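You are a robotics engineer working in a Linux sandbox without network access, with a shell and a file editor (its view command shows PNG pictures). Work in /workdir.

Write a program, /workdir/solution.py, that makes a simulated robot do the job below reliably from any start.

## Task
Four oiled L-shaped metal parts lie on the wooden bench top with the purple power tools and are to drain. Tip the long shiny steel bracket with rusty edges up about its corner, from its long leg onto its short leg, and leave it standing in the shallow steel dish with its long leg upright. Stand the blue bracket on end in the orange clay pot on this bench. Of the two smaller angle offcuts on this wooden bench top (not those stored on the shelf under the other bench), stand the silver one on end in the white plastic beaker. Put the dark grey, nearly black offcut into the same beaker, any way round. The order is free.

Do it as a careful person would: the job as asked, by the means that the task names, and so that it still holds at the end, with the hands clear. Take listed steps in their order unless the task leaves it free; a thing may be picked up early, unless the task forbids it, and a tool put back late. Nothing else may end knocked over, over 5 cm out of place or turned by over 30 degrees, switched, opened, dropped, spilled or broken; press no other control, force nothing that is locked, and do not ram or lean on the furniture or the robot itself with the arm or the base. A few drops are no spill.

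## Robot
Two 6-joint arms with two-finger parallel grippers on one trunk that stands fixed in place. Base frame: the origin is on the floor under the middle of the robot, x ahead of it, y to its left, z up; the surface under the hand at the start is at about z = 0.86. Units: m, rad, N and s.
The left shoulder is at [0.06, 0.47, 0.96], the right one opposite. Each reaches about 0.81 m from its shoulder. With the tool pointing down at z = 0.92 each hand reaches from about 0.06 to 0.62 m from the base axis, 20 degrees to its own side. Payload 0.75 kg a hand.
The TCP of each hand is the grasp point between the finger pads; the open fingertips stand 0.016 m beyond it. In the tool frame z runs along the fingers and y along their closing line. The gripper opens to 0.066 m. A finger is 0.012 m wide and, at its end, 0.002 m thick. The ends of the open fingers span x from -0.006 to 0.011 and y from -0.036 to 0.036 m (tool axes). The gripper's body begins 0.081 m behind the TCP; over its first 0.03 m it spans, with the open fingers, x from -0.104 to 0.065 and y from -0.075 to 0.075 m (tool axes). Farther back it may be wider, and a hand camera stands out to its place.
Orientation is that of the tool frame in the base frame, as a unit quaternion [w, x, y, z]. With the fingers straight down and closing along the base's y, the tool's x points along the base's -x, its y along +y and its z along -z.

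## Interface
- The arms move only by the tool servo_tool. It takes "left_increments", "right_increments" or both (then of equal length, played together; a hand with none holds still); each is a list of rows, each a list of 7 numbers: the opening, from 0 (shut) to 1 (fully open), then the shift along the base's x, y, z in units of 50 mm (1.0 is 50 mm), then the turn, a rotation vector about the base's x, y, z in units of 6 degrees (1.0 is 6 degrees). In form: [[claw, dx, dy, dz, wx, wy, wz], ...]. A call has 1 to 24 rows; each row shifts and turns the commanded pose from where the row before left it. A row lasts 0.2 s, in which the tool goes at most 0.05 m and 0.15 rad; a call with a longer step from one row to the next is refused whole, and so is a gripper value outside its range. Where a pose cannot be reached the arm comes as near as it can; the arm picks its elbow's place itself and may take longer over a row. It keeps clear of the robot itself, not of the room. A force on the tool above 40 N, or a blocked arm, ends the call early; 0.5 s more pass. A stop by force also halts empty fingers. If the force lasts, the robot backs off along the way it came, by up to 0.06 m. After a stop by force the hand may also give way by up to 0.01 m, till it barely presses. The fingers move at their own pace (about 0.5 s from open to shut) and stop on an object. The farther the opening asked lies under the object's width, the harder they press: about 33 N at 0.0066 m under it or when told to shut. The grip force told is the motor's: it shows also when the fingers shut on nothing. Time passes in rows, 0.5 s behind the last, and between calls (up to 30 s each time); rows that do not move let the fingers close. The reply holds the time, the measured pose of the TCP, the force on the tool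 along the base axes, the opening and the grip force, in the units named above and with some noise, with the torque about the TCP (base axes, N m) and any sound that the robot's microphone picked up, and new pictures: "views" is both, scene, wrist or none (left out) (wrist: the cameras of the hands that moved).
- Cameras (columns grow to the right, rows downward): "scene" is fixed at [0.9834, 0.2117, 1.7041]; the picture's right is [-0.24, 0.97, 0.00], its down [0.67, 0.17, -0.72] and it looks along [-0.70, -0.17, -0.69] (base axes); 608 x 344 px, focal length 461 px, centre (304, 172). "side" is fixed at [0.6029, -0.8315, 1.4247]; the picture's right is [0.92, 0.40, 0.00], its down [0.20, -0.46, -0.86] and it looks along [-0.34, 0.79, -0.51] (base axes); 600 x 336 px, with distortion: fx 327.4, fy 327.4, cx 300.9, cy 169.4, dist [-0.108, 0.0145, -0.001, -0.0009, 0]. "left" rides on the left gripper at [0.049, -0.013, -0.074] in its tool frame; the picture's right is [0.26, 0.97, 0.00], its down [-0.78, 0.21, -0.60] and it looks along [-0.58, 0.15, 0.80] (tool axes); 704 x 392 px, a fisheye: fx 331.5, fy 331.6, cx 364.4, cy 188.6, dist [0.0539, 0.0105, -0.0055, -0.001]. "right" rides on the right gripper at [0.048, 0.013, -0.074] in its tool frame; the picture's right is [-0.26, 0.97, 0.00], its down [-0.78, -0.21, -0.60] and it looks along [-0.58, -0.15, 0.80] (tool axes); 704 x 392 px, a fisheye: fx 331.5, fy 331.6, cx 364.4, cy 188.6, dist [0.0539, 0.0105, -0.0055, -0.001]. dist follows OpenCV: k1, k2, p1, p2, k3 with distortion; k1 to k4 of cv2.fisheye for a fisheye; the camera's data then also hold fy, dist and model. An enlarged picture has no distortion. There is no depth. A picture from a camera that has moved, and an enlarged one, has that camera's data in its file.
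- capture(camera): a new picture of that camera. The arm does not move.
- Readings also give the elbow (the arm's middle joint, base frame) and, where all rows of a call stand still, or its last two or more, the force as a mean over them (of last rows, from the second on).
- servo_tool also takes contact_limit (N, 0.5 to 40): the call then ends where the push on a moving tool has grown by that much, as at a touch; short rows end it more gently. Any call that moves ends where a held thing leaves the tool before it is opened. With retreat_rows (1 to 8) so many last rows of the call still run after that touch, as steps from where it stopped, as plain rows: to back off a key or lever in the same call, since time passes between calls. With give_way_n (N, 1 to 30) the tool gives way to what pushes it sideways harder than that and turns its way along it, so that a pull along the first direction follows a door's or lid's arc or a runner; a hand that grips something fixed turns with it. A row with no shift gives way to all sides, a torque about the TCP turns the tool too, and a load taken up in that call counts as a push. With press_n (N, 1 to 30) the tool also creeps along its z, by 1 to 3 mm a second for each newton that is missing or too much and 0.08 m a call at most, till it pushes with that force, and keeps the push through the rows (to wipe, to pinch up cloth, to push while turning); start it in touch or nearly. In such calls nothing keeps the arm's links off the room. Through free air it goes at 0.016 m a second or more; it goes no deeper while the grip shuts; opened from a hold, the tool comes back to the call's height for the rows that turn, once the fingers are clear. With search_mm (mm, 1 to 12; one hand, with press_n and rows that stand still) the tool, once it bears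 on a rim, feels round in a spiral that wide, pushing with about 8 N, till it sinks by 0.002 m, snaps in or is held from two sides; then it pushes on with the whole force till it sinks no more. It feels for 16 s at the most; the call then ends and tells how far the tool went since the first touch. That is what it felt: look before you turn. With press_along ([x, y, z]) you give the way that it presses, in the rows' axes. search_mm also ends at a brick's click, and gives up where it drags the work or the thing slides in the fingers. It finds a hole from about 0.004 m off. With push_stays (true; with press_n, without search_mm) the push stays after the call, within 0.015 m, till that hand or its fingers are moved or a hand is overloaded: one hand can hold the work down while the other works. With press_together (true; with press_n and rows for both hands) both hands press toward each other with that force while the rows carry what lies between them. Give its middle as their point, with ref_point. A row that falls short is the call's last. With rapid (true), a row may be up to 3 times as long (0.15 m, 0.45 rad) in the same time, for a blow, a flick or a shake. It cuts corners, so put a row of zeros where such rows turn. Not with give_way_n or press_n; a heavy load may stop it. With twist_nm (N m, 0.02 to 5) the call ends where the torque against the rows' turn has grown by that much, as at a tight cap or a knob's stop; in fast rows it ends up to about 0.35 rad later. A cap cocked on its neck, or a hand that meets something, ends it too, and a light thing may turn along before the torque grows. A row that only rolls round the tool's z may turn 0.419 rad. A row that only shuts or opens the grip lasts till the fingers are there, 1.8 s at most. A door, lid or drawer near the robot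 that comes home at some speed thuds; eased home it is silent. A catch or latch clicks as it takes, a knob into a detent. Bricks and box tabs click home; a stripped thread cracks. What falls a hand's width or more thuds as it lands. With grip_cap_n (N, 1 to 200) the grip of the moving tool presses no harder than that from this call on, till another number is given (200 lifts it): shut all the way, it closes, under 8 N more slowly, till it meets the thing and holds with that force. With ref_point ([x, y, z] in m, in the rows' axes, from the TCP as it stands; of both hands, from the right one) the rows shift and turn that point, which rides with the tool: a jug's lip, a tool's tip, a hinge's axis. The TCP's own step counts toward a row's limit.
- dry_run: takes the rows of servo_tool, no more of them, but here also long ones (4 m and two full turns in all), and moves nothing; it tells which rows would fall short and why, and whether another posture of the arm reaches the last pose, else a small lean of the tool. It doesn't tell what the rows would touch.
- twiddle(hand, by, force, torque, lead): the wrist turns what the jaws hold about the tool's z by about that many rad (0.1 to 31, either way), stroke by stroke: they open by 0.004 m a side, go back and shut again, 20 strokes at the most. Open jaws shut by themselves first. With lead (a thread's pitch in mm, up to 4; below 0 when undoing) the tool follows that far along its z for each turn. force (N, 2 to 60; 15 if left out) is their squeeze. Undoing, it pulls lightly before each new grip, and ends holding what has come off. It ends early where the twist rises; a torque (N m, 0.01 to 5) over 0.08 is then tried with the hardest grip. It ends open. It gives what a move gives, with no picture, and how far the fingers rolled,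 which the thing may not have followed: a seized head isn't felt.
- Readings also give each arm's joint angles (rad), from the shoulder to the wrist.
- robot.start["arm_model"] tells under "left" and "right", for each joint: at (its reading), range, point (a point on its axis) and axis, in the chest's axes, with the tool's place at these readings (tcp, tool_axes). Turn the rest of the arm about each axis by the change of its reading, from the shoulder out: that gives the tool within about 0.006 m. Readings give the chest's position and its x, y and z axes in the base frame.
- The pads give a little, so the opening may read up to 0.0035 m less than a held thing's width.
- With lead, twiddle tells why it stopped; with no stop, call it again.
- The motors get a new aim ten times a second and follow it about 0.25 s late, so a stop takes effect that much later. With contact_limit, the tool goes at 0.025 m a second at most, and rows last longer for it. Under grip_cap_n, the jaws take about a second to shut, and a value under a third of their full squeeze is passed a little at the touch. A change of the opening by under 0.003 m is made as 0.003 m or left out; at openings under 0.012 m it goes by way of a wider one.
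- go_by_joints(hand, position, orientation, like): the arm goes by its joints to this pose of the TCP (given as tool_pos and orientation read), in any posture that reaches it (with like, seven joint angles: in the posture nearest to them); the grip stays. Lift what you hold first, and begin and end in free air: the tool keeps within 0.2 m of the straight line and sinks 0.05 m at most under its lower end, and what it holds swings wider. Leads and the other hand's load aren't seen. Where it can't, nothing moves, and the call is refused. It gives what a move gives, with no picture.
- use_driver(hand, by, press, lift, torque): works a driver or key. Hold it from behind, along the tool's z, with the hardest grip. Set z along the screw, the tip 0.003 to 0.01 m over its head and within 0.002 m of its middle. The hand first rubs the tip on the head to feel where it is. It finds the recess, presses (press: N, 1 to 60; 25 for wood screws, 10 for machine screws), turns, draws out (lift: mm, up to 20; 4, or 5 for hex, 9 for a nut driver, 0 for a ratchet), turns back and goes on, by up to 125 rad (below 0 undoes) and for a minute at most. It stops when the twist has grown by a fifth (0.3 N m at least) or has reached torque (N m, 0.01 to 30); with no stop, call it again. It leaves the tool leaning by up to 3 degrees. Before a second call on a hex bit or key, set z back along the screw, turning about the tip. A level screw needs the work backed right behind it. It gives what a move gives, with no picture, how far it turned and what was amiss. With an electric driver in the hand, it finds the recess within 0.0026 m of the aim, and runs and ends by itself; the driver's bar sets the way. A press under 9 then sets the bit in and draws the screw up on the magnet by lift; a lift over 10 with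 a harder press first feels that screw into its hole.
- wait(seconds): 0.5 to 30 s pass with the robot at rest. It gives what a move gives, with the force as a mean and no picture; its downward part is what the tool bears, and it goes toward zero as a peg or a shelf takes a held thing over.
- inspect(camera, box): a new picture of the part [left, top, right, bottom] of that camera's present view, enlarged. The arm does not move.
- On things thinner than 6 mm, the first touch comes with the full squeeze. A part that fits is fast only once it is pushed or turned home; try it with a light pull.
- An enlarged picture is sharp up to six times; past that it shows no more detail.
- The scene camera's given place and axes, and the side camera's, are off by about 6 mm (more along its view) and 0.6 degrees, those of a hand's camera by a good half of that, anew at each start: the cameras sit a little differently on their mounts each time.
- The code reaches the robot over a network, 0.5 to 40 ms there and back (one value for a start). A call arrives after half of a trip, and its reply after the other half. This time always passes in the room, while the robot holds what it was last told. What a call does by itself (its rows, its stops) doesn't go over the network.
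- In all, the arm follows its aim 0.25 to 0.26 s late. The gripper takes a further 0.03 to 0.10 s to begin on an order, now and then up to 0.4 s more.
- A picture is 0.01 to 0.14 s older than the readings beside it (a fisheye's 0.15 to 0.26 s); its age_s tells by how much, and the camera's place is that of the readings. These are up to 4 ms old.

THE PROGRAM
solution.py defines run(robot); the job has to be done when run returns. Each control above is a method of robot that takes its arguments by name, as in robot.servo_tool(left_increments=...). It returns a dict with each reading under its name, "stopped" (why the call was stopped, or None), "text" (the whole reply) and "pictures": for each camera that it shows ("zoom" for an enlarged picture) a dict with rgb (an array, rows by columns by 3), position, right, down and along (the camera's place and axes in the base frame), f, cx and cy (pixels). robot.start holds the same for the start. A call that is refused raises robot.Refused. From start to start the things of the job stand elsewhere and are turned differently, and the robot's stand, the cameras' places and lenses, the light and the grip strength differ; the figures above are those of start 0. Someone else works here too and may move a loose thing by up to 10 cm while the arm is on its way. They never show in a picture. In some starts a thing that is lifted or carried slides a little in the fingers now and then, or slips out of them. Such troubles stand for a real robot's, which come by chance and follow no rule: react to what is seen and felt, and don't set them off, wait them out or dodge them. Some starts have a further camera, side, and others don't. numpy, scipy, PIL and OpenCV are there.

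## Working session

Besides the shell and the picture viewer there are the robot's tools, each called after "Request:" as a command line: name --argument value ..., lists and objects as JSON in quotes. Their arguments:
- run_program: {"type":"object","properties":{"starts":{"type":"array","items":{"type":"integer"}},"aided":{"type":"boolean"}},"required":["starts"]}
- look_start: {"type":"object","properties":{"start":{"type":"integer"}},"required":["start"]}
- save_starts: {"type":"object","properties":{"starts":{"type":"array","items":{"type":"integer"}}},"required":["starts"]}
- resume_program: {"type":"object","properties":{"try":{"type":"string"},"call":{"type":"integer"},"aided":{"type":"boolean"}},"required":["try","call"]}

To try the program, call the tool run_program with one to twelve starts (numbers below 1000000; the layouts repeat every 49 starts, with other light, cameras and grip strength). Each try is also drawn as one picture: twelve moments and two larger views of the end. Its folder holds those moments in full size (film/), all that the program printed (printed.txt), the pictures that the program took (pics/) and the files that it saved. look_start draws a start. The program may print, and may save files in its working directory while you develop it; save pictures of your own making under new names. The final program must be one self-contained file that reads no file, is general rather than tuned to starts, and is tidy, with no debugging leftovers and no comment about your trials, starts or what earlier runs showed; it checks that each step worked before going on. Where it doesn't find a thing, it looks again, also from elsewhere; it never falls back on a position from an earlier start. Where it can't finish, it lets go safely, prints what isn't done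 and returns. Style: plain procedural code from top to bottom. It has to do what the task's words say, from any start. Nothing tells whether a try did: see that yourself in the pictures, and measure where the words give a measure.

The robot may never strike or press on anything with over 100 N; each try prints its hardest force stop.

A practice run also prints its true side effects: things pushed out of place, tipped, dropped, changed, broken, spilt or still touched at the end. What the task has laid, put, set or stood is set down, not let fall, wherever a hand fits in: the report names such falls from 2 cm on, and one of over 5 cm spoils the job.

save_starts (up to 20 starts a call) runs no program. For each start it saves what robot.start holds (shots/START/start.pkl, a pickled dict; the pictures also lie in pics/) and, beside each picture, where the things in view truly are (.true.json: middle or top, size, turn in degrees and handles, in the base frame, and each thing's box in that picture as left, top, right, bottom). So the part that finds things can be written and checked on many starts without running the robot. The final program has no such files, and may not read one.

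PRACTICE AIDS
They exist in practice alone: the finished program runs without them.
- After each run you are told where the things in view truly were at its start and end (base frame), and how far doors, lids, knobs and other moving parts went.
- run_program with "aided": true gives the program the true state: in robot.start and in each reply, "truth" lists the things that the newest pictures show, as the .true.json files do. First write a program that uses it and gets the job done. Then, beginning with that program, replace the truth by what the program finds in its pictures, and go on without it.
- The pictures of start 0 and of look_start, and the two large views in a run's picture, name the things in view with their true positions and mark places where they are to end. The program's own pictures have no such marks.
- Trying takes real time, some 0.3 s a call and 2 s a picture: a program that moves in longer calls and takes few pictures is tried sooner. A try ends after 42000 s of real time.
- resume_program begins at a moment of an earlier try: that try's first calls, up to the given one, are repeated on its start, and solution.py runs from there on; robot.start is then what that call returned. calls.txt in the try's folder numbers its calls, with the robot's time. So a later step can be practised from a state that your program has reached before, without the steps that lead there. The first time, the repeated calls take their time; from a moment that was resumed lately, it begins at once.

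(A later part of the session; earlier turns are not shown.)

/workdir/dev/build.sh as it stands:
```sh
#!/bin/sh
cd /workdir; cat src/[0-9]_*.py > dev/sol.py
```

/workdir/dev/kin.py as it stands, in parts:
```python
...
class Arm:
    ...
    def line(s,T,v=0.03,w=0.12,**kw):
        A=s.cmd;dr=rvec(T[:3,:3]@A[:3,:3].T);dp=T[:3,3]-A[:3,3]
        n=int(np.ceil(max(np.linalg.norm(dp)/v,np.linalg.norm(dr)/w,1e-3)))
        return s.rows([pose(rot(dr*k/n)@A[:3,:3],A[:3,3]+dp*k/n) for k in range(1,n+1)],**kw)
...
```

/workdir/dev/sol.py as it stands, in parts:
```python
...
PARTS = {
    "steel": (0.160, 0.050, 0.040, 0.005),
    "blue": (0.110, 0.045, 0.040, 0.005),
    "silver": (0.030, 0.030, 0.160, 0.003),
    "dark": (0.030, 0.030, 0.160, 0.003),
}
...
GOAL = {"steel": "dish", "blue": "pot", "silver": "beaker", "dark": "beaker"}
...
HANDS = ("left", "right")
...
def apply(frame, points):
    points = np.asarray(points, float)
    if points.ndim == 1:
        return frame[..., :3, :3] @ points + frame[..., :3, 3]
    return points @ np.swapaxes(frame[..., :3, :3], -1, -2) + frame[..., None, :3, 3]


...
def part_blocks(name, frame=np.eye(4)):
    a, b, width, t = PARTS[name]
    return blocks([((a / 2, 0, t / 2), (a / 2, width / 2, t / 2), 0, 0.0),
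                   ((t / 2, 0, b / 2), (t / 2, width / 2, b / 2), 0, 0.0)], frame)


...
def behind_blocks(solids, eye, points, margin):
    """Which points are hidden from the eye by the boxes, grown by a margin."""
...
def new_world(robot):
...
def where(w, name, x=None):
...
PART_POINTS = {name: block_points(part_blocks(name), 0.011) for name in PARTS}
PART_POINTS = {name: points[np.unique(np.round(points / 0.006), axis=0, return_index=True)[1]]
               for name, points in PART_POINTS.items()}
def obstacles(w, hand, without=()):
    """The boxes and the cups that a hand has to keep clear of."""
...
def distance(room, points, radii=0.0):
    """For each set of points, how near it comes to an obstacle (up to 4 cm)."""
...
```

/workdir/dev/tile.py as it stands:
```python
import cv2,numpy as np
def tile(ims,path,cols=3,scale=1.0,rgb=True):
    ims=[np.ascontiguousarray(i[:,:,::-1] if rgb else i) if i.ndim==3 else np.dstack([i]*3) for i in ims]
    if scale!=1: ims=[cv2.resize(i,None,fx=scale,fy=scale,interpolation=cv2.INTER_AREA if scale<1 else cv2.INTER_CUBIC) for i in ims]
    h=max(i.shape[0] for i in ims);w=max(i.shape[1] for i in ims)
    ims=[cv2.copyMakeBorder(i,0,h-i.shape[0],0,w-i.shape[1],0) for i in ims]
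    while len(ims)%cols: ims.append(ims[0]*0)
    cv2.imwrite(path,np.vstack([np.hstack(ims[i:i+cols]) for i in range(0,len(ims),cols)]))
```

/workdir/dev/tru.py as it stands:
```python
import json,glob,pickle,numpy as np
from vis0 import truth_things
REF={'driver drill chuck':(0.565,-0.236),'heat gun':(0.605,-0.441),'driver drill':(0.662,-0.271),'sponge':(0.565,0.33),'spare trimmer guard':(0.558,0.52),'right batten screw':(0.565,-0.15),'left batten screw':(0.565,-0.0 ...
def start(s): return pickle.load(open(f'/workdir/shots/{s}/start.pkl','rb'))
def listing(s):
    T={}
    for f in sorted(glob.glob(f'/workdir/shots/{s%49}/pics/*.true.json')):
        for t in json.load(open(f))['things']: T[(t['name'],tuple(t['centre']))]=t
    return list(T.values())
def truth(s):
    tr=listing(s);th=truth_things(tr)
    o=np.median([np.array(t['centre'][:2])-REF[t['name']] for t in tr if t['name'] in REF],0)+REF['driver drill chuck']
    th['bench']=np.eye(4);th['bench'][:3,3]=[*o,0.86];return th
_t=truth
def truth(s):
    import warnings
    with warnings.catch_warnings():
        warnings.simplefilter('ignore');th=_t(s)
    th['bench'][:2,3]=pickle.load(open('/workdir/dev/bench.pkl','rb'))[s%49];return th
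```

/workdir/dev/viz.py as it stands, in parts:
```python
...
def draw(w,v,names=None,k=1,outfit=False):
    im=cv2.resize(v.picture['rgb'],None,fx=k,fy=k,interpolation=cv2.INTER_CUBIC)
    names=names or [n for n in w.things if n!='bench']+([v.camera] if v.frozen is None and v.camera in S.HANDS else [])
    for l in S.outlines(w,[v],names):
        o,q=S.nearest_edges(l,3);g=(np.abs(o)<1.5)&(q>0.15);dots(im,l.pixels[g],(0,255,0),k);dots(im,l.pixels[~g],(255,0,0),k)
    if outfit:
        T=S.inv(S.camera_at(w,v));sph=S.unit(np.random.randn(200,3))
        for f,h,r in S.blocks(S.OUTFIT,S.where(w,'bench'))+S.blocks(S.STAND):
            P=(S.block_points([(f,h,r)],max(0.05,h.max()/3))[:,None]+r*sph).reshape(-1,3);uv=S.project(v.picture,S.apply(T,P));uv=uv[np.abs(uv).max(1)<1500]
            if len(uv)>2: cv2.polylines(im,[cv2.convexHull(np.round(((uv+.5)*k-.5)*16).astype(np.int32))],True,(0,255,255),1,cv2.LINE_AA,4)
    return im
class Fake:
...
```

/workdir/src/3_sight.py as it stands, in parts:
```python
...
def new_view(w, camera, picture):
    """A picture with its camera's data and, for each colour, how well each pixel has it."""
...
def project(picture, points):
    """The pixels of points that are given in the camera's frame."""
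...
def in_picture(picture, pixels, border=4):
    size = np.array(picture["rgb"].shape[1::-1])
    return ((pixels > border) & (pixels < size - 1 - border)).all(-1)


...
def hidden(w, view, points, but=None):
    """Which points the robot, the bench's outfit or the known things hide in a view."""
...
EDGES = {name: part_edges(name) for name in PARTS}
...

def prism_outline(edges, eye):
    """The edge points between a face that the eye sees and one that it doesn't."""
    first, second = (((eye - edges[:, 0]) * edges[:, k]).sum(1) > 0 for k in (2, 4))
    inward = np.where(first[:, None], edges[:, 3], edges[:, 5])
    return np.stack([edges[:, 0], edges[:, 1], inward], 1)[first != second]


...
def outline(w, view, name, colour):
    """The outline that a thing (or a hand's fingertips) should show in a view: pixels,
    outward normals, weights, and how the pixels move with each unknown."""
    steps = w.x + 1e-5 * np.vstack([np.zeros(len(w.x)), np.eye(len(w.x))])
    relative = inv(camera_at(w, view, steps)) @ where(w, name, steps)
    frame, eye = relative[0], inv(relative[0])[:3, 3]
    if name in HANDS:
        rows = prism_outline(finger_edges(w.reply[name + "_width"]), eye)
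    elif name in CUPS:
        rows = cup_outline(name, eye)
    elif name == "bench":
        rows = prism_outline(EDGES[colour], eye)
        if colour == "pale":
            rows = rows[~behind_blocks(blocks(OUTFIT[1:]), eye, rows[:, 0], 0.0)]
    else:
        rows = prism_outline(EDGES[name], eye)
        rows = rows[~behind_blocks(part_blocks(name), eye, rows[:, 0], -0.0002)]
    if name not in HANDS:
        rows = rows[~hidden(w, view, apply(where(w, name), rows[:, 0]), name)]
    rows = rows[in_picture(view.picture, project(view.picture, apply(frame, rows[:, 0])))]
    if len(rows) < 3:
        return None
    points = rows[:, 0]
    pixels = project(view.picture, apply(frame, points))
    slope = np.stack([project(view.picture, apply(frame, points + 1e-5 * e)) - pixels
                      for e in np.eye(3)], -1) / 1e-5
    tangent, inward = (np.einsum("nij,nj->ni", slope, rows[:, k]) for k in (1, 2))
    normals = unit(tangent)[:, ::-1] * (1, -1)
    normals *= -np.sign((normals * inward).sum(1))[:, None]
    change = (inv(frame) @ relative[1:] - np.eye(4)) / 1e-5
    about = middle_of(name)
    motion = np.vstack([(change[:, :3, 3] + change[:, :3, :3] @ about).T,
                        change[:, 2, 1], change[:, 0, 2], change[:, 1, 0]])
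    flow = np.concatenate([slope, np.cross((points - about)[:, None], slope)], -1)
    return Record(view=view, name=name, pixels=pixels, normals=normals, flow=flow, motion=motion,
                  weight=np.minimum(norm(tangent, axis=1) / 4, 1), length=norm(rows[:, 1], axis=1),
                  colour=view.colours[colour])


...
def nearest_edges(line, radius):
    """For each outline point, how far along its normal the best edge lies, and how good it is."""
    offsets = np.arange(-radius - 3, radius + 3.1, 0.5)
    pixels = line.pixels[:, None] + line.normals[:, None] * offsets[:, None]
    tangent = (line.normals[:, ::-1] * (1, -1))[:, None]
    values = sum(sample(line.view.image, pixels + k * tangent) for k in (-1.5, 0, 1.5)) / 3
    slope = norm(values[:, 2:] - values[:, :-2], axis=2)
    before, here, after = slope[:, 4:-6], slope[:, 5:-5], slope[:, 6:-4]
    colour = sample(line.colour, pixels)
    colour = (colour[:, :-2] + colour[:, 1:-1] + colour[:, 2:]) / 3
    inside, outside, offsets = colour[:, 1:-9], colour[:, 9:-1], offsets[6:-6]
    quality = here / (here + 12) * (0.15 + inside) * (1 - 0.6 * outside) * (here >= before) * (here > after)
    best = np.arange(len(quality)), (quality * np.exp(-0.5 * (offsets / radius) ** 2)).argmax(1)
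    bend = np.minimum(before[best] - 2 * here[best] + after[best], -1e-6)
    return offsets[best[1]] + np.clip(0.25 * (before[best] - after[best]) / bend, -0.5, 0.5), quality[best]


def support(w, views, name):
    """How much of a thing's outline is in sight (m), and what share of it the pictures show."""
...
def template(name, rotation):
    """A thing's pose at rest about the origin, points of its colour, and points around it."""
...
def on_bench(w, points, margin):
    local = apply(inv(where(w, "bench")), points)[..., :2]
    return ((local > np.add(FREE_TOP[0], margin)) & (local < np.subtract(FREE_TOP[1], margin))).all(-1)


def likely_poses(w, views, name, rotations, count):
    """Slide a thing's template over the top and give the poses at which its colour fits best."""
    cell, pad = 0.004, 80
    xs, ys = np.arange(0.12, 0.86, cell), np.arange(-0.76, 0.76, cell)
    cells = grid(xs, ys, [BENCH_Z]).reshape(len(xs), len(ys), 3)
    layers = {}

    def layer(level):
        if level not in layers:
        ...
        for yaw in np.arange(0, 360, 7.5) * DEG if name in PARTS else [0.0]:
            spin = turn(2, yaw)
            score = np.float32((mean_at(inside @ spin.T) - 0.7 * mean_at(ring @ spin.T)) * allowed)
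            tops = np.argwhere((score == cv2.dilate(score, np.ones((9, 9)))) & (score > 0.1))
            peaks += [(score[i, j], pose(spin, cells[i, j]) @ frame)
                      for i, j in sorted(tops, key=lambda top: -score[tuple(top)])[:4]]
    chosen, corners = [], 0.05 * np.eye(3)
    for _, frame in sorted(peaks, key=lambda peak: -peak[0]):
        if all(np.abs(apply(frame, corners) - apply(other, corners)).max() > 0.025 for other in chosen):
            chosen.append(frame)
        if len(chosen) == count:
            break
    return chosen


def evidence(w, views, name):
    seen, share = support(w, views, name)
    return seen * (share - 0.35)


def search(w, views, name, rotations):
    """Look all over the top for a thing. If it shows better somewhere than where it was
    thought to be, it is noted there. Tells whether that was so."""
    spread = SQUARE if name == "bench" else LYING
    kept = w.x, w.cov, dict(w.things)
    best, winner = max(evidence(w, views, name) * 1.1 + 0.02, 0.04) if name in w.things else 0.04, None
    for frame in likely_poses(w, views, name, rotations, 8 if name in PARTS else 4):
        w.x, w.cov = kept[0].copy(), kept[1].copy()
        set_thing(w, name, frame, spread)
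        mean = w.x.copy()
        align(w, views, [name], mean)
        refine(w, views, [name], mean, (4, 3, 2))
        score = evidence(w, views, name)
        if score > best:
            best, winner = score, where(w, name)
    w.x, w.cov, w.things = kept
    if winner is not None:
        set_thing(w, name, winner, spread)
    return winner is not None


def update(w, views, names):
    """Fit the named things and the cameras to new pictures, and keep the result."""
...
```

View /workdir/start0/pics/000_scene.png

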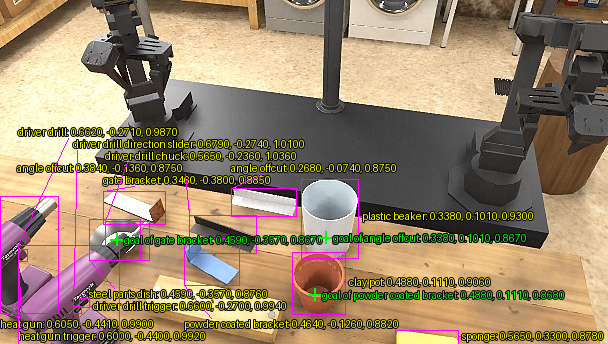

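```bash
cd /workdir; sh dev/build.sh; cat > dev/find49.py <<'E'
from viz import *
import tru,time
def err(n,A,B):
    if n not in S.PARTS: return np.linalg.norm(A[:2,3]-B[:2,3])
    P=S.PART_POINTS[n];a,b=S.apply(A,P),S.apply(B,P)
    d=np.linalg.norm(a[:,None]-b,axis=2);return max(d.min(0).max(),d.min(1).max())
def one(s,side=True,show=False):
    st=tru.start(s)
    if not side: st['pictures'].pop('side',None)
    w=S.new_world(Fake(st));th=tru.truth(s);t=time.time()
    pics=st['pictures'];fixed=[S.new_view(w,c,pics[c]) for c in w.fixed]
    for n in S.SEARCH_ORDER:
        if S.search(w,fixed,n,[np.eye(3)]): S.update(w,fixed,[n])
    e1={n:(err(n,S.where(w,n),th[n]) if n in w.things and n in th else np.nan) for n in S.SEARCH_ORDER}
    sup={n:S.support(w,fixed,n) if n in w.things else (0,0) for n in S.SEARCH_ORDER}
    print(s,'%.0fs'%(time.time()-t),' '.join('%s %s%.0f(%.2f,%.2f)'%(n,'!!' if not e1[n]<0.025 else '',e1[n]*1000,*sup[n]) for n in S.SEARCH_ORDER),flush=True)
    if show: tile([draw(w,v,k=2) for v in fixed],'/tmp/a.png',1)
    return w
if __name__=='__main__':
    for s in eval(sys.argv[1]): one(s,len(sys.argv)<3 or sys.argv[2]!='n',len(sys.argv)>3)
E
cd dev; export OMP_NUM_THREADS=1 OPENBLAS_NUM_THREADS=1; (python find49.py 'range(0,8)' > /tmp/f1.txt 2>&1 &) ; python find49.py 'range(8,16)' > /tmp/f2.txt 2>&1; sleep 5; cat /tmp/f1.txt /tmp/f2.txt
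```

```text
0 13s bench 7(2.35,0.78) pot 9(1.12,0.77) beaker 5(1.50,0.81) blue 5(0.78,0.95) dark 6(0.88,0.88) dish 6(0.50,0.98) steel 2(0.99,0.77) silver 3(0.88,0.98)
1 11s bench 7(2.67,0.82) pot 4(1.08,0.74) beaker 4(1.55,0.89) blue 9(0.47,0.80) dark 5(0.86,0.95) dish 8(0.55,0.99) steel 13(0.97,0.79) silver 7(1.10,0.58)
2 11s bench 8(2.84,0.82) pot 9(1.16,0.80) beaker 10(1.48,0.96) blue 9(0.75,0.73) dark 9(0.99,0.49) dish 5(0.52,1.00) steel 4(0.84,0.82) silver 9(1.04,0.78)
3 12s bench 3(2.36,0.85) pot 5(1.15,0.80) beaker 4(1.55,0.96) blue 4(0.78,0.88) dark 4(0.88,0.58) dish 4(0.68,1.00) steel !!245(0.34,0.35) silver 4(0.66,0.98)
4 13s bench 4(2.59,0.78) pot 3(1.04,0.77) beaker 2(1.55,0.84) blue 3(0.55,0.95) dark 4(1.08,0.74) dish 5(0.59,0.94) steel 2(0.78,0.88) silver 2(0.88,0.94)
5 11s bench 3(2.72,0.84) pot 3(1.12,0.81) beaker 1(1.55,0.94) blue 3(0.77,0.89) dark 4(0.88,0.70) dish 3(0.47,0.99) steel 10(1.00,0.66) silver 3(1.17,0.66)
6 15s bench 8(2.64,0.82) pot 10(1.03,0.74) beaker 10(1.55,0.90) blue 9(0.69,0.92) dark 10(0.88,0.83) dish 9(0.62,0.94) steel 11(0.90,0.91) silver 10(0.88,0.85)
7 11s bench !!51(2.74,0.79) pot 1(1.14,0.78) beaker 3(1.54,0.92) blue 2(0.65,0.91) dark 3(0.80,0.71) dish 4(0.68,0.92) steel 2(1.02,0.85) silver 2(0.77,0.83)
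8 11s bench 5(2.65,0.81) pot 4(1.15,0.73) beaker 7(1.41,0.90) blue 5(0.54,0.89) dark 5(0.86,0.91) dish 5(0.62,0.97) steel 5(0.97,0.89) silver 7(1.19,0.80)
9 12s bench 5(2.82,0.81) pot 5(0.87,0.77) beaker 7(1.52,0.94) blue 6(0.64,0.86) dark 6(0.51,0.60) dish 8(0.65,0.99) steel 6(1.02,0.80) silver !!137(0.62,0.61)
10 12s bench 8(2.33,0.80) pot 10(1.08,0.77) beaker 11(1.49,0.94) blue 9(0.43,0.86) dark 7(0.96,0.81) dish 5(0.61,0.99) steel 11(1.00,0.82) silver 9(1.02,0.75)
11 11s bench 5(2.13,0.82) pot 5(1.08,0.79) beaker 4(1.55,0.92) blue 4(0.78,0.88) dark 10(1.12,0.45) dish 6(0.68,1.00) steel 5(0.98,0.78) silver 19(0.96,0.50)
12 12s bench 2(2.51,0.79) pot 2(1.05,0.83) beaker 1(1.55,0.88) blue 2(0.57,0.87) dark 3(0.82,0.89) dish 1(0.68,0.89) steel 6(0.63,0.79) silver 4(0.68,0.98)
13 13s bench 3(2.26,0.86) pot 3(1.16,0.86) beaker 4(1.55,0.99) blue 6(0.67,0.84) dark 2(0.72,0.81) dish 2(0.46,1.00) steel 5(0.90,0.90) silver 4(1.02,0.80)
14 13s bench 3(2.58,0.79) pot 4(1.11,0.80) beaker 2(1.34,0.87) blue 4(0.66,0.90) dark 5(0.88,0.69) dish 4(0.63,0.96) steel 5(1.00,0.69) silver 5(1.03,0.76)
15 14s bench 6(2.87,0.84) pot 4(1.12,0.69) beaker 2(1.51,0.90) blue 7(0.78,0.94) dark 4(0.86,0.89) dish 6(0.61,0.98) steel 13(1.00,0.82) silver 8(0.83,0.98)
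```

```bash
cd /workdir/dev; export OMP_NUM_THREADS=1 OPENBLAS_NUM_THREADS=1; (python find49.py 'range(16,33)' > /tmp/f1.txt 2>&1 &) ; python find49.py 'range(33,51)' > /tmp/f2.txt 2>&1; sleep 5; cat /tmp/f1.txt /tmp/f2.txt | sed 's/([0-9.]*,/(/g'; python - <<'E'
import pickle,numpy as np
b=pickle.load(open('bench.pkl','rb'));print(b[7],b[0],b[8])
E
```

```text
16 12s bench 5(0.81) pot 6(0.75) beaker 6(0.90) blue 6(0.91) dark 3(0.93) dish 2(0.99) steel 7(0.75) silver 3(0.93)
17 11s bench 9(0.87) pot 8(0.72) beaker 10(0.88) blue 11(0.86) dark !!424(0.59) dish 12(0.98) steel 13(0.73) silver 15(0.54)
18 12s bench 5(0.73) pot 5(0.84) beaker 4(0.92) blue 9(0.91) dark 6(0.49) dish 7(0.94) steel 4(0.86) silver 5(0.97)
19 13s bench 1(0.82) pot 5(0.53) beaker 1(0.95) blue 2(0.93) dark 2(0.90) dish 2(0.98) steel 3(0.93) silver !!259(0.87)
20 14s bench 2(0.81) pot 1(0.66) beaker 3(0.82) blue 2(0.88) dark 4(0.87) dish 5(0.99) steel 3(0.84) silver !!230(0.58)
21 12s bench 5(0.76) pot 6(0.84) beaker 6(0.93) blue 8(0.88) dark 5(0.76) dish 3(0.97) steel 10(0.80) silver 6(0.92)
22 12s bench 10(0.84) pot 10(0.74) beaker 13(0.93) blue 10(0.87) dark 15(0.82) dish 10(0.99) steel 10(0.74) silver 11(0.91)
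23 12s bench 7(0.83) pot 9(0.86) beaker 7(0.96) blue 12(0.93) dark 7(0.72) dish 6(1.00) steel 8(0.86) silver 8(0.80)
24 11s bench 14(0.83) pot 19(0.84) beaker 14(0.96) blue 15(0.89) dark 16(0.96) dish 11(0.96) steel 12(0.77) silver 14(0.77)
25 11s bench 2(0.83) pot 2(0.77) beaker 2(0.96) blue 7(0.85) dark !!743(0.59) dish 5(0.97) steel !!259(0.34) silver 7(0.63)
26 11s bench 9(0.74) pot 11(0.70) beaker 12(0.96) blue 9(0.84) dark 18(0.54) dish 6(0.99) steel 7(0.66) silver 7(0.61)
27 12s bench 4(0.82) pot 7(0.77) beaker 6(0.93) blue 7(0.85) dark 4(0.89) dish 2(0.97) steel 6(0.80) silver 8(0.95)
28 13s bench 7(0.84) pot 7(0.85) beaker 6(0.98) blue 7(0.83) dark !!181(0.58) dish 6(0.99) steel 10(0.77) silver 8(0.72)
29 13s bench 4(0.69) pot 5(0.83) beaker 4(0.89) blue 7(0.84) dark 4(0.96) dish 3(0.99) steel 6(0.79) silver 6(0.99)
30 12s bench 6(0.77) pot 10(0.66) beaker 7(0.91) blue 6(0.69) dark 10(0.83) dish 9(0.99) steel 2(0.70) silver 6(0.97)
31 11s bench 7(0.83) pot 8(0.78) beaker 9(0.79) blue 9(0.79) dark 12(0.74) dish 6(0.92) steel 9(0.79) silver 11(0.63)
32 11s bench 1(0.83) pot 2(0.78) beaker 5(0.93) blue 1(0.73) dark 2(0.86) dish 4(0.97) steel 1(0.80) silver 3(0.93)
33 11s bench 2(0.85) pot 3(0.84) beaker 3(0.92) blue 0(0.92) dark 22(0.41) dish 4(0.89) steel 11(0.60) silver 3(0.70)
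34 11s bench 1(0.77) pot 6(0.80) beaker 2(0.97) blue 3(0.90) dark 2(0.87) dish 2(0.98) steel 7(0.79) silver 1(0.97)
35 12s bench 11(0.87) pot 9(0.66) beaker 9(0.93) blue 12(0.88) dark 10(0.79) dish 13(0.95) steel 16(0.72) silver 13(0.96)
36 12s bench 5(0.80) pot 6(0.82) beaker 8(0.95) blue 10(0.91) dark 8(0.79) dish 3(0.99) steel 7(0.81) silver 8(0.76)
37 15s bench 13(0.85) pot 11(0.78) beaker 13(0.93) blue 12(0.68) dark 14(0.81) dish 17(0.98) steel 15(0.85) silver !!165(0.71)
38 11s bench 3(0.76) pot 6(0.64) beaker 3(0.84) blue 5(0.90) dark 4(0.94) dish 3(0.93) steel 9(0.62) silver 5(0.91)
39 12s bench 4(0.74) pot 5(0.81) beaker 5(0.95) blue 24(0.54) dark 6(0.85) dish 6(1.00) steel 7(0.78) silver !!350(0.77)
40 11s bench 6(0.82) pot 10(0.86) beaker 8(0.92) blue 6(0.82) dark 5(0.78) dish 5(0.97) steel 6(0.79) silver 7(0.96)
41 12s bench 10(0.85) pot 11(0.78) beaker 12(0.94) blue 11(0.84) dark 13(0.61) dish 10(0.99) steel 12(0.69) silver !!342(0.90)
42 12s bench 3(0.85) pot 3(0.90) beaker 4(0.95) blue 6(0.86) dark 8(0.69) dish 4(0.98) steel 7(0.89) silver 4(0.99)
43 12s bench 4(0.80) pot 4(0.58) beaker 5(0.82) blue 3(0.84) dark !!nan(0.00) dish 4(0.99) steel 5(0.79) silver 4(0.91)
44 14s bench 6(0.81) pot 7(0.80) beaker 7(0.91) blue 7(0.82) dark 7(0.95) dish 7(0.99) steel 3(0.78) silver 7(0.95)
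45 12s bench 6(0.86) pot 6(0.74) beaker 6(0.86) blue 8(0.86) dark 7(0.87) dish 8(1.00) steel 8(0.88) silver 9(0.96)
46 12s bench 4(0.82) pot 5(0.75) beaker 6(0.89) blue 5(0.86) dark 5(0.94) dish 7(0.97) steel 5(0.70) silver 5(0.90)
47 12s bench 6(0.76) pot 9(0.84) beaker 8(0.97) blue 9(0.89) dark 7(0.76) dish 5(0.98) steel 7(0.79) silver 8(0.92)
48 11s bench 1(0.85) pot 3(0.78) beaker 3(0.85) blue 3(0.86) dark 2(0.92) dish 3(0.95) steel 7(0.79) silver 4(0.95)
49 11s bench 7(0.83) pot 11(0.73) beaker 3(0.89) blue 5(0.96) dark 10(0.78) dish 7(1.00) steel 9(0.71) silver 5(0.96)
50 11s bench 12(0.77) pot 10(0.79) beaker 9(0.95) blue 11(0.84) dark 10(0.72) dish 8(0.99) steel 8(0.73) silver 10(0.64)
[ 0.665 -0.086] [ 0.565 -0.236] [ 0.665 -0.036]
```

```bash
cd /workdir/dev; ls
```

```text
__pycache__
bench.pkl
build.sh
col.py
err.pkl
ex.py
find49.py
kin.py
m1.png
m2.png
mont.py
o1.txt
o2.txt
plan49.py
q1.py
q2.py
q3.py
q4.py
q5.py
q6.py
q7.py
show.py
sol.py
t1.py
t2.py
t3.py
t4.py
tab.py
tab2.py
tile.py
tru.py
vis0.py
viz.py
```

```bash
cd /workdir/dev; export OMP_NUM_THREADS=1 OPENBLAS_NUM_THREADS=1; cat > t5.py <<'E'
from find49 import *
ims=[]
for s in eval(sys.argv[1]):
    w=one(s);pics=w.robot.start['pictures']
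    for c in w.fixed:
        v=S.new_view(w,c,pics[c]);ims.append(draw(w,v,k=1))
tile(ims,'/tmp/a.png',2,1.3)
E
python t5.py '[17,19,41,43]'
```

```text
17 10s bench 9(2.78,0.87) pot 8(1.14,0.72) beaker 10(1.55,0.88) blue 11(0.61,0.86) dark !!424(0.87,0.59) dish 12(0.34,0.98) steel 13(1.04,0.73) silver 15(1.02,0.54)
19 11s bench 1(2.79,0.82) pot 5(1.00,0.53) beaker 1(1.53,0.95) blue 2(0.66,0.93) dark 2(0.80,0.90) dish 2(0.68,0.98) steel 3(0.58,0.93) silver !!259(0.42,0.87)
41 10s bench 10(2.56,0.85) pot 11(1.06,0.78) beaker 12(1.55,0.94) blue 11(0.81,0.84) dark 13(0.88,0.61) dish 10(0.47,0.99) steel 12(0.63,0.69) silver !!342(0.36,0.90)
43 9s bench 4(2.58,0.80) pot 4(1.04,0.58) beaker 5(1.46,0.82) blue 3(0.60,0.84) dark !!nan(0.00,0.00) dish 4(0.66,0.99) steel 5(1.03,0.79) silver 4(0.76,0.91)
```

View /tmp/a.png

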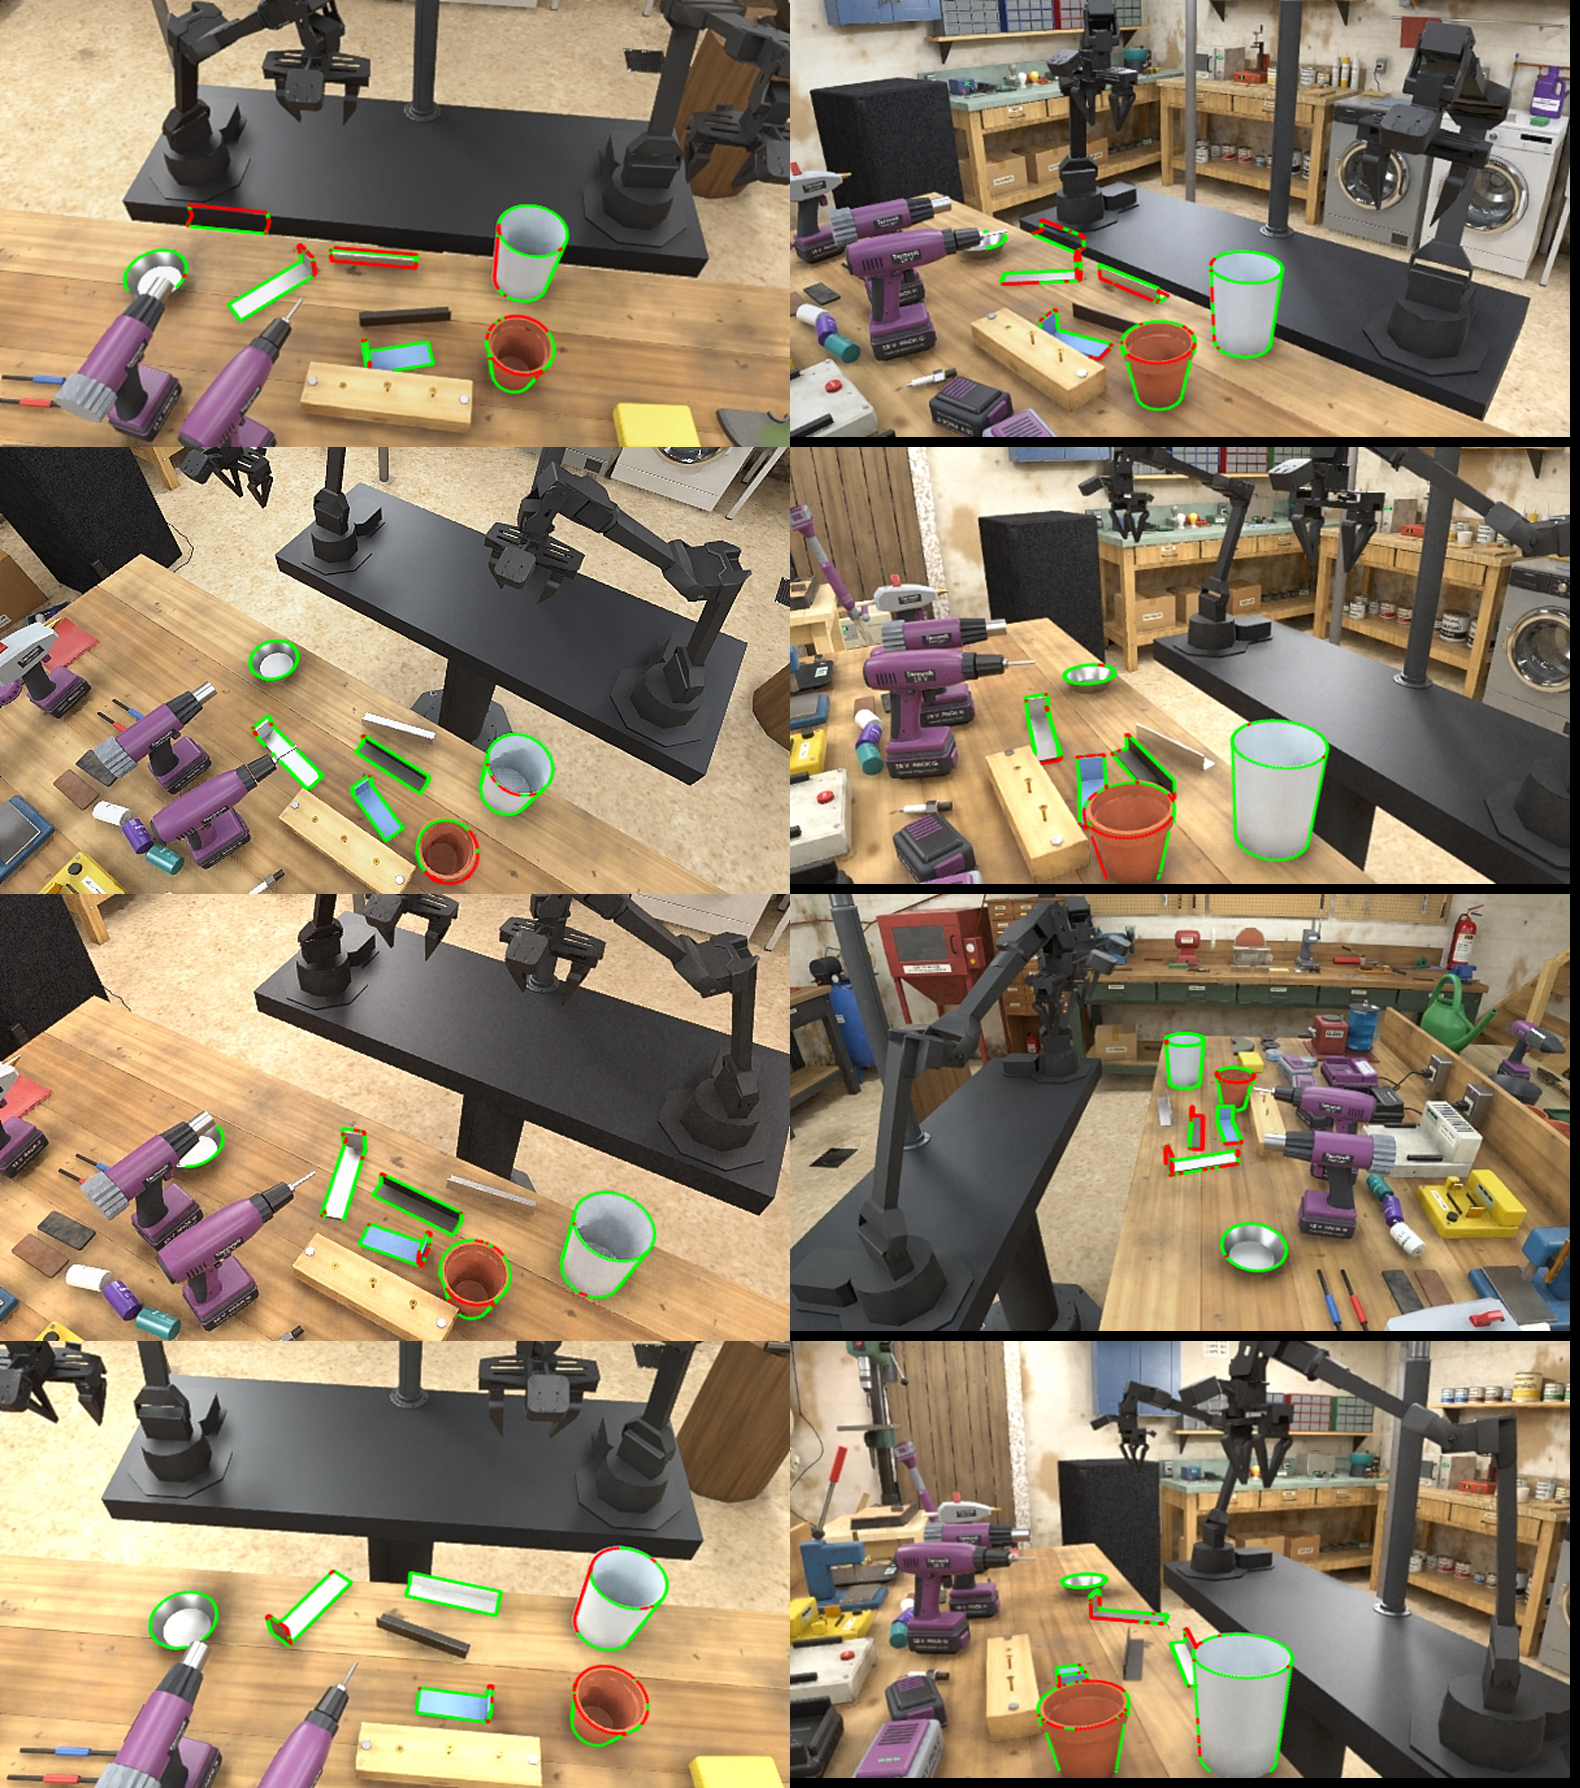

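```bash
cd /workdir; python - <<'E'
import re
p='src/3_sight.py';s=open(p).read()
s=s.replace('''def prism_outline(edges, eye):
    """The edge points between a face that the eye sees and one that it doesn't."""
    first, second = (((eye - edges[:, 0]) * edges[:, k]).sum(1) > 0 for k in (2, 4))
    inward = np.where(first[:, None], edges[:, 3], edges[:, 5])
    return np.stack([edges[:, 0], edges[:, 1], inward], 1)[first != second]
''','''def prism_outline(edges, eye, counted=True):
    """The edge points between a (counted) face that the eye sees and one that it doesn't."""
    first, second = ((((eye - edges[:, :1]) * edges[:, [2, 4]]).sum(2) > 0) & counted).T
    inward = np.where(first[:, None], edges[:, 3], edges[:, 5])
    return np.stack([edges[:, 0], edges[:, 1], inward], 1)[first != second]


def part_outline(name, eye, up):
    """The outline of the faces that show a part's colour, and that of its other faces: bare
    metal mirrors the wood, unless it faces upward or mirrors a leg that does."""
    edges, solids = EDGES[name], part_blocks(name)
    normals = edges[:, [2, 4]]
    inner = (normals[..., [0, 2]].max(2) > 0.9) & (edges[:, None, 0, [0, 2]].min(2) < 0.0055)
    inner &= (edges[:, [3, 5], 1] != 0) | (np.abs(edges[:, None, 1, 1]) > 0)
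    lit = (normals @ up > 0.4) | (inner & (max(up[0], up[2]) > 0.7)) | (name == "blue")
    found = []
    for rows in (prism_outline(edges, eye, lit), prism_outline(edges, eye)):
        found.append(rows[~behind_blocks(solids, eye, rows[:, 0], -0.0002)])
    backed = [behind_blocks(solids, 2 * rows[:, 0] - eye, rows[:, 0], -0.0002) for rows in found]
    rim = [(np.abs(rows[:, None, 0] - found[1][:, 0]).max(2) < 1e-6).any(1) for rows in found]
    return [rows[~(a & b)] for rows, a, b in zip(found, backed, rim)]
''')
s=s.replace('''    else:
        rows = prism_outline(EDGES[name], eye)
        rows = rows[~behind_blocks(part_blocks(name), eye, rows[:, 0], -0.0002)]
    if name not in HANDS:
        rows = rows[~hidden(w, view, apply(where(w, name), rows[:, 0]), name)]
    rows = rows[in_picture(view.picture, project(view.picture, apply(frame, rows[:, 0])))]
    if len(rows) < 3:
        return None
    points = rows[:, 0]
    pixels = project(view.picture, apply(frame, points))
''','''    else:
        rows, mirrors = part_outline(name, eye, where(w, name)[2, :3])
    rows, coloured = np.vstack([rows, mirrors]), np.arange(len(rows) + len(mirrors)) < len(rows)
    pixels = project(view.picture, apply(frame, rows[:, 0]))
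    keep = coloured | (norm(pixels[:, None] - pixels[coloured], axis=2).min(1, initial=9) > 4)
    keep &= in_picture(view.picture, pixels)
    if name not in HANDS:
        keep &= ~hidden(w, view, apply(where(w, name), rows[:, 0]), name)
    if keep.sum() < 3:
        return None
    rows, points, pixels, coloured = rows[keep], rows[keep, 0], pixels[keep], coloured[keep]
''')
s=s.replace('''    frame, eye = relative[0], inv(relative[0])[:3, 3]
''','''    frame, eye, mirrors = relative[0], inv(relative[0])[:3, 3], np.zeros((0, 3, 3))
''')
s=s.replace('''    return Record(view=view, name=name, pixels=pixels, normals=normals, flow=flow, motion=motion,
                  weight=np.minimum(norm(tangent, axis=1) / 4, 1), length=norm(rows[:, 1], axis=1),
                  colour=view.colours[colour])''','''    trust = np.where(coloured, 1, 0.4)
    return Record(view=view, name=name, pixels=pixels, normals=normals, flow=flow, motion=motion,
                  weight=trust * np.minimum(norm(tangent, axis=1) / 4, 1), coloured=coloured,
                  length=trust * norm(rows[:, 1], axis=1), colour=view.colours[colour])''')
s=s.replace('''    colour = (colour[:, :-2] + colour[:, 1:-1] + colour[:, 2:]) / 3
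    inside, outside, offsets = colour[:, 1:-9], colour[:, 9:-1], offsets[6:-6]
''','''    inside = np.max([colour[:, k:k - 12] for k in (1, 2, 3, 4)], 0)
    inside = np.maximum(inside, 0.6 * ~line.coloured[:, None])
    outside, offsets = np.mean([colour[:, k:k - 12] for k in (9, 10, 11)], 0), offsets[6:-6]
''')
s=s.replace('''        score = evidence(w, views, name)
        if score > best:''','''        score = evidence(w, views, name)
        if score > best and has_room(w, name, where(w, name)):''')
s=s.replace('''def likely_poses(''','''def has_room(w, name, frame):
    """Whether a thing could be there: on the top, and not inside another."""
    if name == "bench":
        return True
    points = apply(frame, PART_POINTS[name] if name in PARTS else template(name, None)[1])
    others = obstacles(w, None, [name] + [part for part in PARTS if GOAL[part] == name])
    gaps = distance(others, points[:, None])
    return on_bench(w, points, -0.004).mean() > 0.7 and (gaps < 0.004).mean() < 0.15


def likely_poses(''')
s=s.replace('''        if all(np.abs(apply(frame, corners) - apply(other, corners)).max() > 0.025 for other in chosen):
            chosen.append(frame)''','''        if (all(np.abs(apply(frame, corners) - apply(other, corners)).max() > 0.025 for other in chosen)
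                and has_room(w, name, frame)):
            chosen.append(frame)''')
open(p,'w').write(s)
E
sh dev/build.sh; cd dev;  export OMP_NUM_THREADS=1 OPENBLAS_NUM_THREADS=1; sed -i 's/dots(im,l.pixels\[g\],(0,255,0),k)/dots(im,l.pixels[g\&l.coloured],(0,255,0),k);dots(im,l.pixels[g\&~l.coloured],(0,200,255),k)/' viz.py; (python find49.py '[3,9,20,25,28,37,39,7,11,33]' | sed 's/([0-9.]*,/(/g' > /tmp/f1.txt &) ; python t5.py '[17,19,41,43]' | sed 's/([0-9.]*,/(/g'; sleep 75; cat /tmp/f1.txt
```

```text
17 14s bench 10(0.89) pot 9(0.78) beaker 11(0.88) blue 11(0.90) dark 10(0.79) dish 13(0.98) steel 13(0.87) silver 10(0.82)
19 14s bench 1(0.83) pot 2(0.78) beaker 1(0.94) blue 3(0.96) dark 1(0.94) dish 1(0.98) steel 2(0.97) silver 1(0.93)
41 14s bench 11(0.86) pot 12(0.80) beaker 13(0.94) blue 12(0.91) dark 13(0.64) dish 11(0.98) steel 13(0.92) silver 12(0.93)
43 13s bench 4(0.81) pot 4(0.65) beaker 5(0.82) blue 3(0.89) dark 5(0.87) dish 5(0.99) steel 4(0.90) silver 4(0.91)
```

```bash
cd /workdir; python - <<'E'
p='src/3_sight.py';s=open(p).read()
s=s.replace('''    inner = (normals[..., [0, 2]].max(2) > 0.9) & (edges[:, None, 0, [0, 2]].min(2) < 0.0055)
    inner &= (edges[:, [3, 5], 1] != 0) | (np.abs(edges[:, None, 1, 1]) > 0)
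''','''    inner = np.isclose((normals * edges[:, :1]).sum(2), PARTS[name][3])
''')
open(p,'w').write(s)
E
cat /tmp/f1.txt; grep -n "def truth_things" -A32 dev/vis0.py; python - <<'E'
import pickle
L=pickle.load(open('/workdir/runs/006_start7/log.pkl','rb'))
r=L[-1][1]
print(r.keys()); print(r['text'][:1500])
for t in r['truth']:
    if any(k in t['name'] for k in ('bracket','offcut','dish','pot','beaker')): print(t)
print({k:(v if k!='rgb' else v.shape) for k,v in list(r['pictures'].values())[0].items()})
E
cat dev/show.py
```

```text
3 14s bench 4(0.85) pot 6(0.83) beaker 5(0.96) blue 4(0.94) dark 6(0.61) dish 4(0.99) steel 2(0.87) silver 5(0.98)
9 14s bench 6(0.81) pot 5(0.85) beaker 7(0.94) blue 6(0.92) dark 9(0.84) dish 9(0.99) steel 6(0.92) silver 7(0.91)
20 13s bench 2(0.83) pot 1(0.76) beaker 3(0.81) blue 2(0.95) dark 4(0.88) dish 4(0.99) steel 2(0.91) silver 3(0.87)
25 13s bench 3(0.85) pot 2(0.79) beaker 2(0.96) blue 4(0.92) dark 23(0.50) dish 4(0.97) steel 2(0.80) silver 4(0.84)
28 13s bench 6(0.84) pot 6(0.91) beaker 6(0.97) blue 7(0.91) dark 5(0.53) dish 6(0.98) steel 9(0.89) silver 5(0.93)
37 13s bench 14(0.85) pot 11(0.81) beaker 13(0.93) blue 12(0.80) dark 16(0.87) dish 18(0.98) steel 15(0.87) silver !!nan(0.00)
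39 13s bench 4(0.74) pot 6(0.84) beaker 6(0.96) blue 5(0.75) dark 3(0.62) dish 4(1.00) steel 7(0.94) silver !!353(0.80)
7 13s bench !!51(0.80) pot 2(0.86) beaker 3(0.92) blue 2(0.93) dark 4(0.79) dish 4(0.92) steel 3(0.89) silver 3(0.94)
11 13s bench 7(0.86) pot 7(0.82) beaker 7(0.94) blue 6(0.90) dark 7(0.84) dish 7(1.00) steel 6(0.93) silver 8(0.91)
33 13s bench 1(0.85) pot 2(0.83) beaker 2(0.91) blue 2(0.94) dark 1(0.87) dish 2(0.94) steel 6(0.79) silver 1(0.92)
100:def truth_things(tr):
101-    th={};off=[t for t in tr if t['name']=='angle offcut']
102-    off.sort(key=lambda t:t['centre'][0]-0.2*abs(t['centre'][1]))
103-    nm={'gate bracket':'steel','powder coated bracket':'blue','steel parts dish':'dish','clay pot':'pot','plastic beaker':'beaker'}
104-    k=0
105-    for t in tr:
106-        if t['name']=='angle offcut': n=['silver','dark'][k];k+=1
107-        elif t['name'] in nm: n=nm[t['name']]
108-        else: continue
109-        c=np.array([*t['centre'][:2],Z0]);sh=SHAPES[n];y=np.radians(t['yaw'])
110-        if 'cup' in sh: th[n]=pose(np.eye(3),c)
111-        else:
112-            R=rax(2,y+(np.pi if n in('steel','blue') else np.pi/2));th[n]=pose(R,c-R[:,0]*sh['L'][0]/2)
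113-    return th
114-def coarse(v,Tc,things,R=45):
115-    best=None
116-    H,W=v['rgb'].shape[:2]
117-    S=[samples(v,Tc,things,n) for n in things];uv=np.vstack([s[1] for s in S]);nn=np.vstack([s[2] for s in S]);C=np.concatenate([s[3] for s in S])
118-    X=np.vstack([app(inv(Tc)@things[n],s[0]) for n,s in zip(things,S)])
119-    if len(X)<20: return Tc
120-    g=np.radians(np.arange(-7,7.1,0.5));G=np.array([[a,b,c] for a in g for b in g for c in np.radians([-6,-4,-2,0,2,4,6])])
121-    U=project(v,np.einsum('kji,nj->kni',rot(G),X[::2]));nn=nn[::2];C=C[::2];sc=np.zeros(len(G))
122-    for c in set(C):
123-        b=cv2.GaussianBlur(v['cls'][c],(0,0),2);m=C==c;sc+=(samp(b,U[:,m]-3*nn[m])-samp(b,U[:,m]+3*nn[m])).sum(1)
124-    return Tc@pose(rot(G[sc.argmax()]),[0,0,0])
125-def fitcam(v,Tc,things,Rs=(8,6,4,3,2,2,2)):
126-    for R in Rs:
127-        J=[];r=[];w=[]
128-        for nme in things:
129-            P,uv,n,C=samples(v,Tc,things,nme)
130-            if len(P)<3: continue
131-            d,s=measure(v,uv,n,C,R);X=app(inv(Tc)@things[nme],P)
132-            J.append(np.stack([((project(v,app(tw(-1e-5*e),X))-uv)*n).sum(1)/1e-5 for e in np.eye(6)],1));r.append(d);w.append(s*(s>0.15))
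dict_keys(['stopped', 'text', 't', 'left_tool_pos', 'left_orientation', 'left_wrist_force', 'left_mean force', 'left_torque', 'left_width', 'left_finger_force', 'left_joint angles', 'left_elbow', 'right_tool_pos', 'right_orientation', 'right_wrist_force', 'right_mean force', 'right_torque', 'right_width', 'right_finger_force', 'right_joint angles', 'right_elbow', "right joints allow a turn about the tool's z of", 'chest position', 'chest axes', 'truth', 'pictures'])
t: 102.4
left_tool_pos: [0.2515, 0.5027, 1.2037]
left_orientation: [-0.003, 0.003, 1.0, -0.009]
left_wrist_force: [2.9, 0.2, 0.9]
left_mean force: [2.49, 0.29, 1.06]
left_torque: [0.03, -0.02, -0.01]
left_width: 0.0659
left_finger_force: 0.1
left_joint angles: [-0.187, -0.415, 0.0, 1.482, 0.019, 2.084, -0.183]
left_elbow: [-0.0061, 0.458, 1.2579]
right_tool_pos: [0.4006, -0.0981, 1.1553]
right_orientation: [0.14, -0.567, 0.796, 0.16]
right_wrist_force: [-18.4, -14.0, -15.5]
right_mean force: [-17.17, -14.15, -15.36]
right_torque: [0.19, -0.31, -0.2]
right_width: 0.0659
right_finger_force: 0.1
right_joint angles: [0.716, 0.377, 0.0, 0.784, 0.29, 1.656, -0.45]
right_elbow: [0.185, -0.3611, 1.2168]
right joints allow a turn about the tool's z of: [3.491, -2.618]
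chest position: [-0.0, 0.0, 0.96]
chest axes: [[1.0, 0.0, 0.0], [0.0, 1.0, 0.0], [0.0, 0.0, 1.0]]
{'name': 'gate bracket', 'centre': [0.475, -0.133, 0.885], 'size': [0.16, 0.04, 0.05], 'yaw': 31.0, 'tilt': 0, 'foot_top_z': [0.86, 0.91]}
{'name': 'steel parts dish', 'centre': [0.514, -0.312, 0.876], 'size': [0.11, 0.107, 0.031], 'yaw': 91.0, 'tilt': 0, 'foot_top_z': [0.86, 0.891]}
{'name': 'powder coated bracket', 'centre': [0.582, 0.125, 0.882], 'size': [0.11, 0.04, 0.045], 'yaw': -64.0, 'tilt': 0, 'foot_top_z': [0.86, 0.905]}
{'name': 'clay pot', 'centre': [0.59, 0.293, 0.906], 'size': [0.102, 0.102, 0.093], 'yaw': 164.0, 'tilt': 0, 'foot_top_z': [0.86, 0.953]}
{'name': 'angle offcut', 'centre': [0.395, 0.095, 0.875], 'size': [0.16, 0.03, 0.03], 'yaw': -88.0, 'tilt': 0, 'foot_top_z': [0.86, 0.89]}
{'name': 'plastic beaker', 'centre': [0.413, 0.346, 0.93], 'size': [0.116, 0.113, 0.14], 'yaw': -161.0, 'tilt': 0, 'foot_top_z': [0.86, 1.0]}
{'name': 'angle offcut', 'centre': [0.499, 0.082, 0.875], 'size': [0.16, 0.03, 0.03], 'yaw': -84.0, 'tilt': 0, 'foot_top_z': [0.86, 0.89]}
{'position': array([ 0.3707, -0.1662,  1.2039]), 'right': array([-0.8352,  0.5141,  0.1953]), 'down': array([0.4145, 0.3549, 0.8381]), 'along': array([ 0.3615,  0.7809, -0.5095]), 'f': 331.5, 'cx': 364.4, 'cy': 188.6, 'fy': 331.6, 'dist': array([ 0.0539,  0.0105, -0.0055, -0.001 ]), 'model': 'fisheye', 'age_s': 0.158, 'rgb': (392, 704, 3)}
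import sys,glob,cv2;sys.path.insert(0,'/workdir/dev')
from tile import *
d=sorted(glob.glob('/workdir/runs/*'))[-1] if sys.argv[1]=='last' else glob.glob('/workdir/runs/'+sys.argv[1])[-1]
fs=sorted(glob.glob(d+'/pics/*'+sys.argv[2]+'.png'));fs=eval('fs['+sys.argv[3]+']');print([f.split('/')[-1][:-4] for f in fs])
tile([cv2.imread(f) for f in fs],'/workdir/dev/'+(sys.argv[6] if len(sys.argv)>6 else 'm1')+'.png',int(sys.argv[4]),float(sys.argv[5]),False)
```

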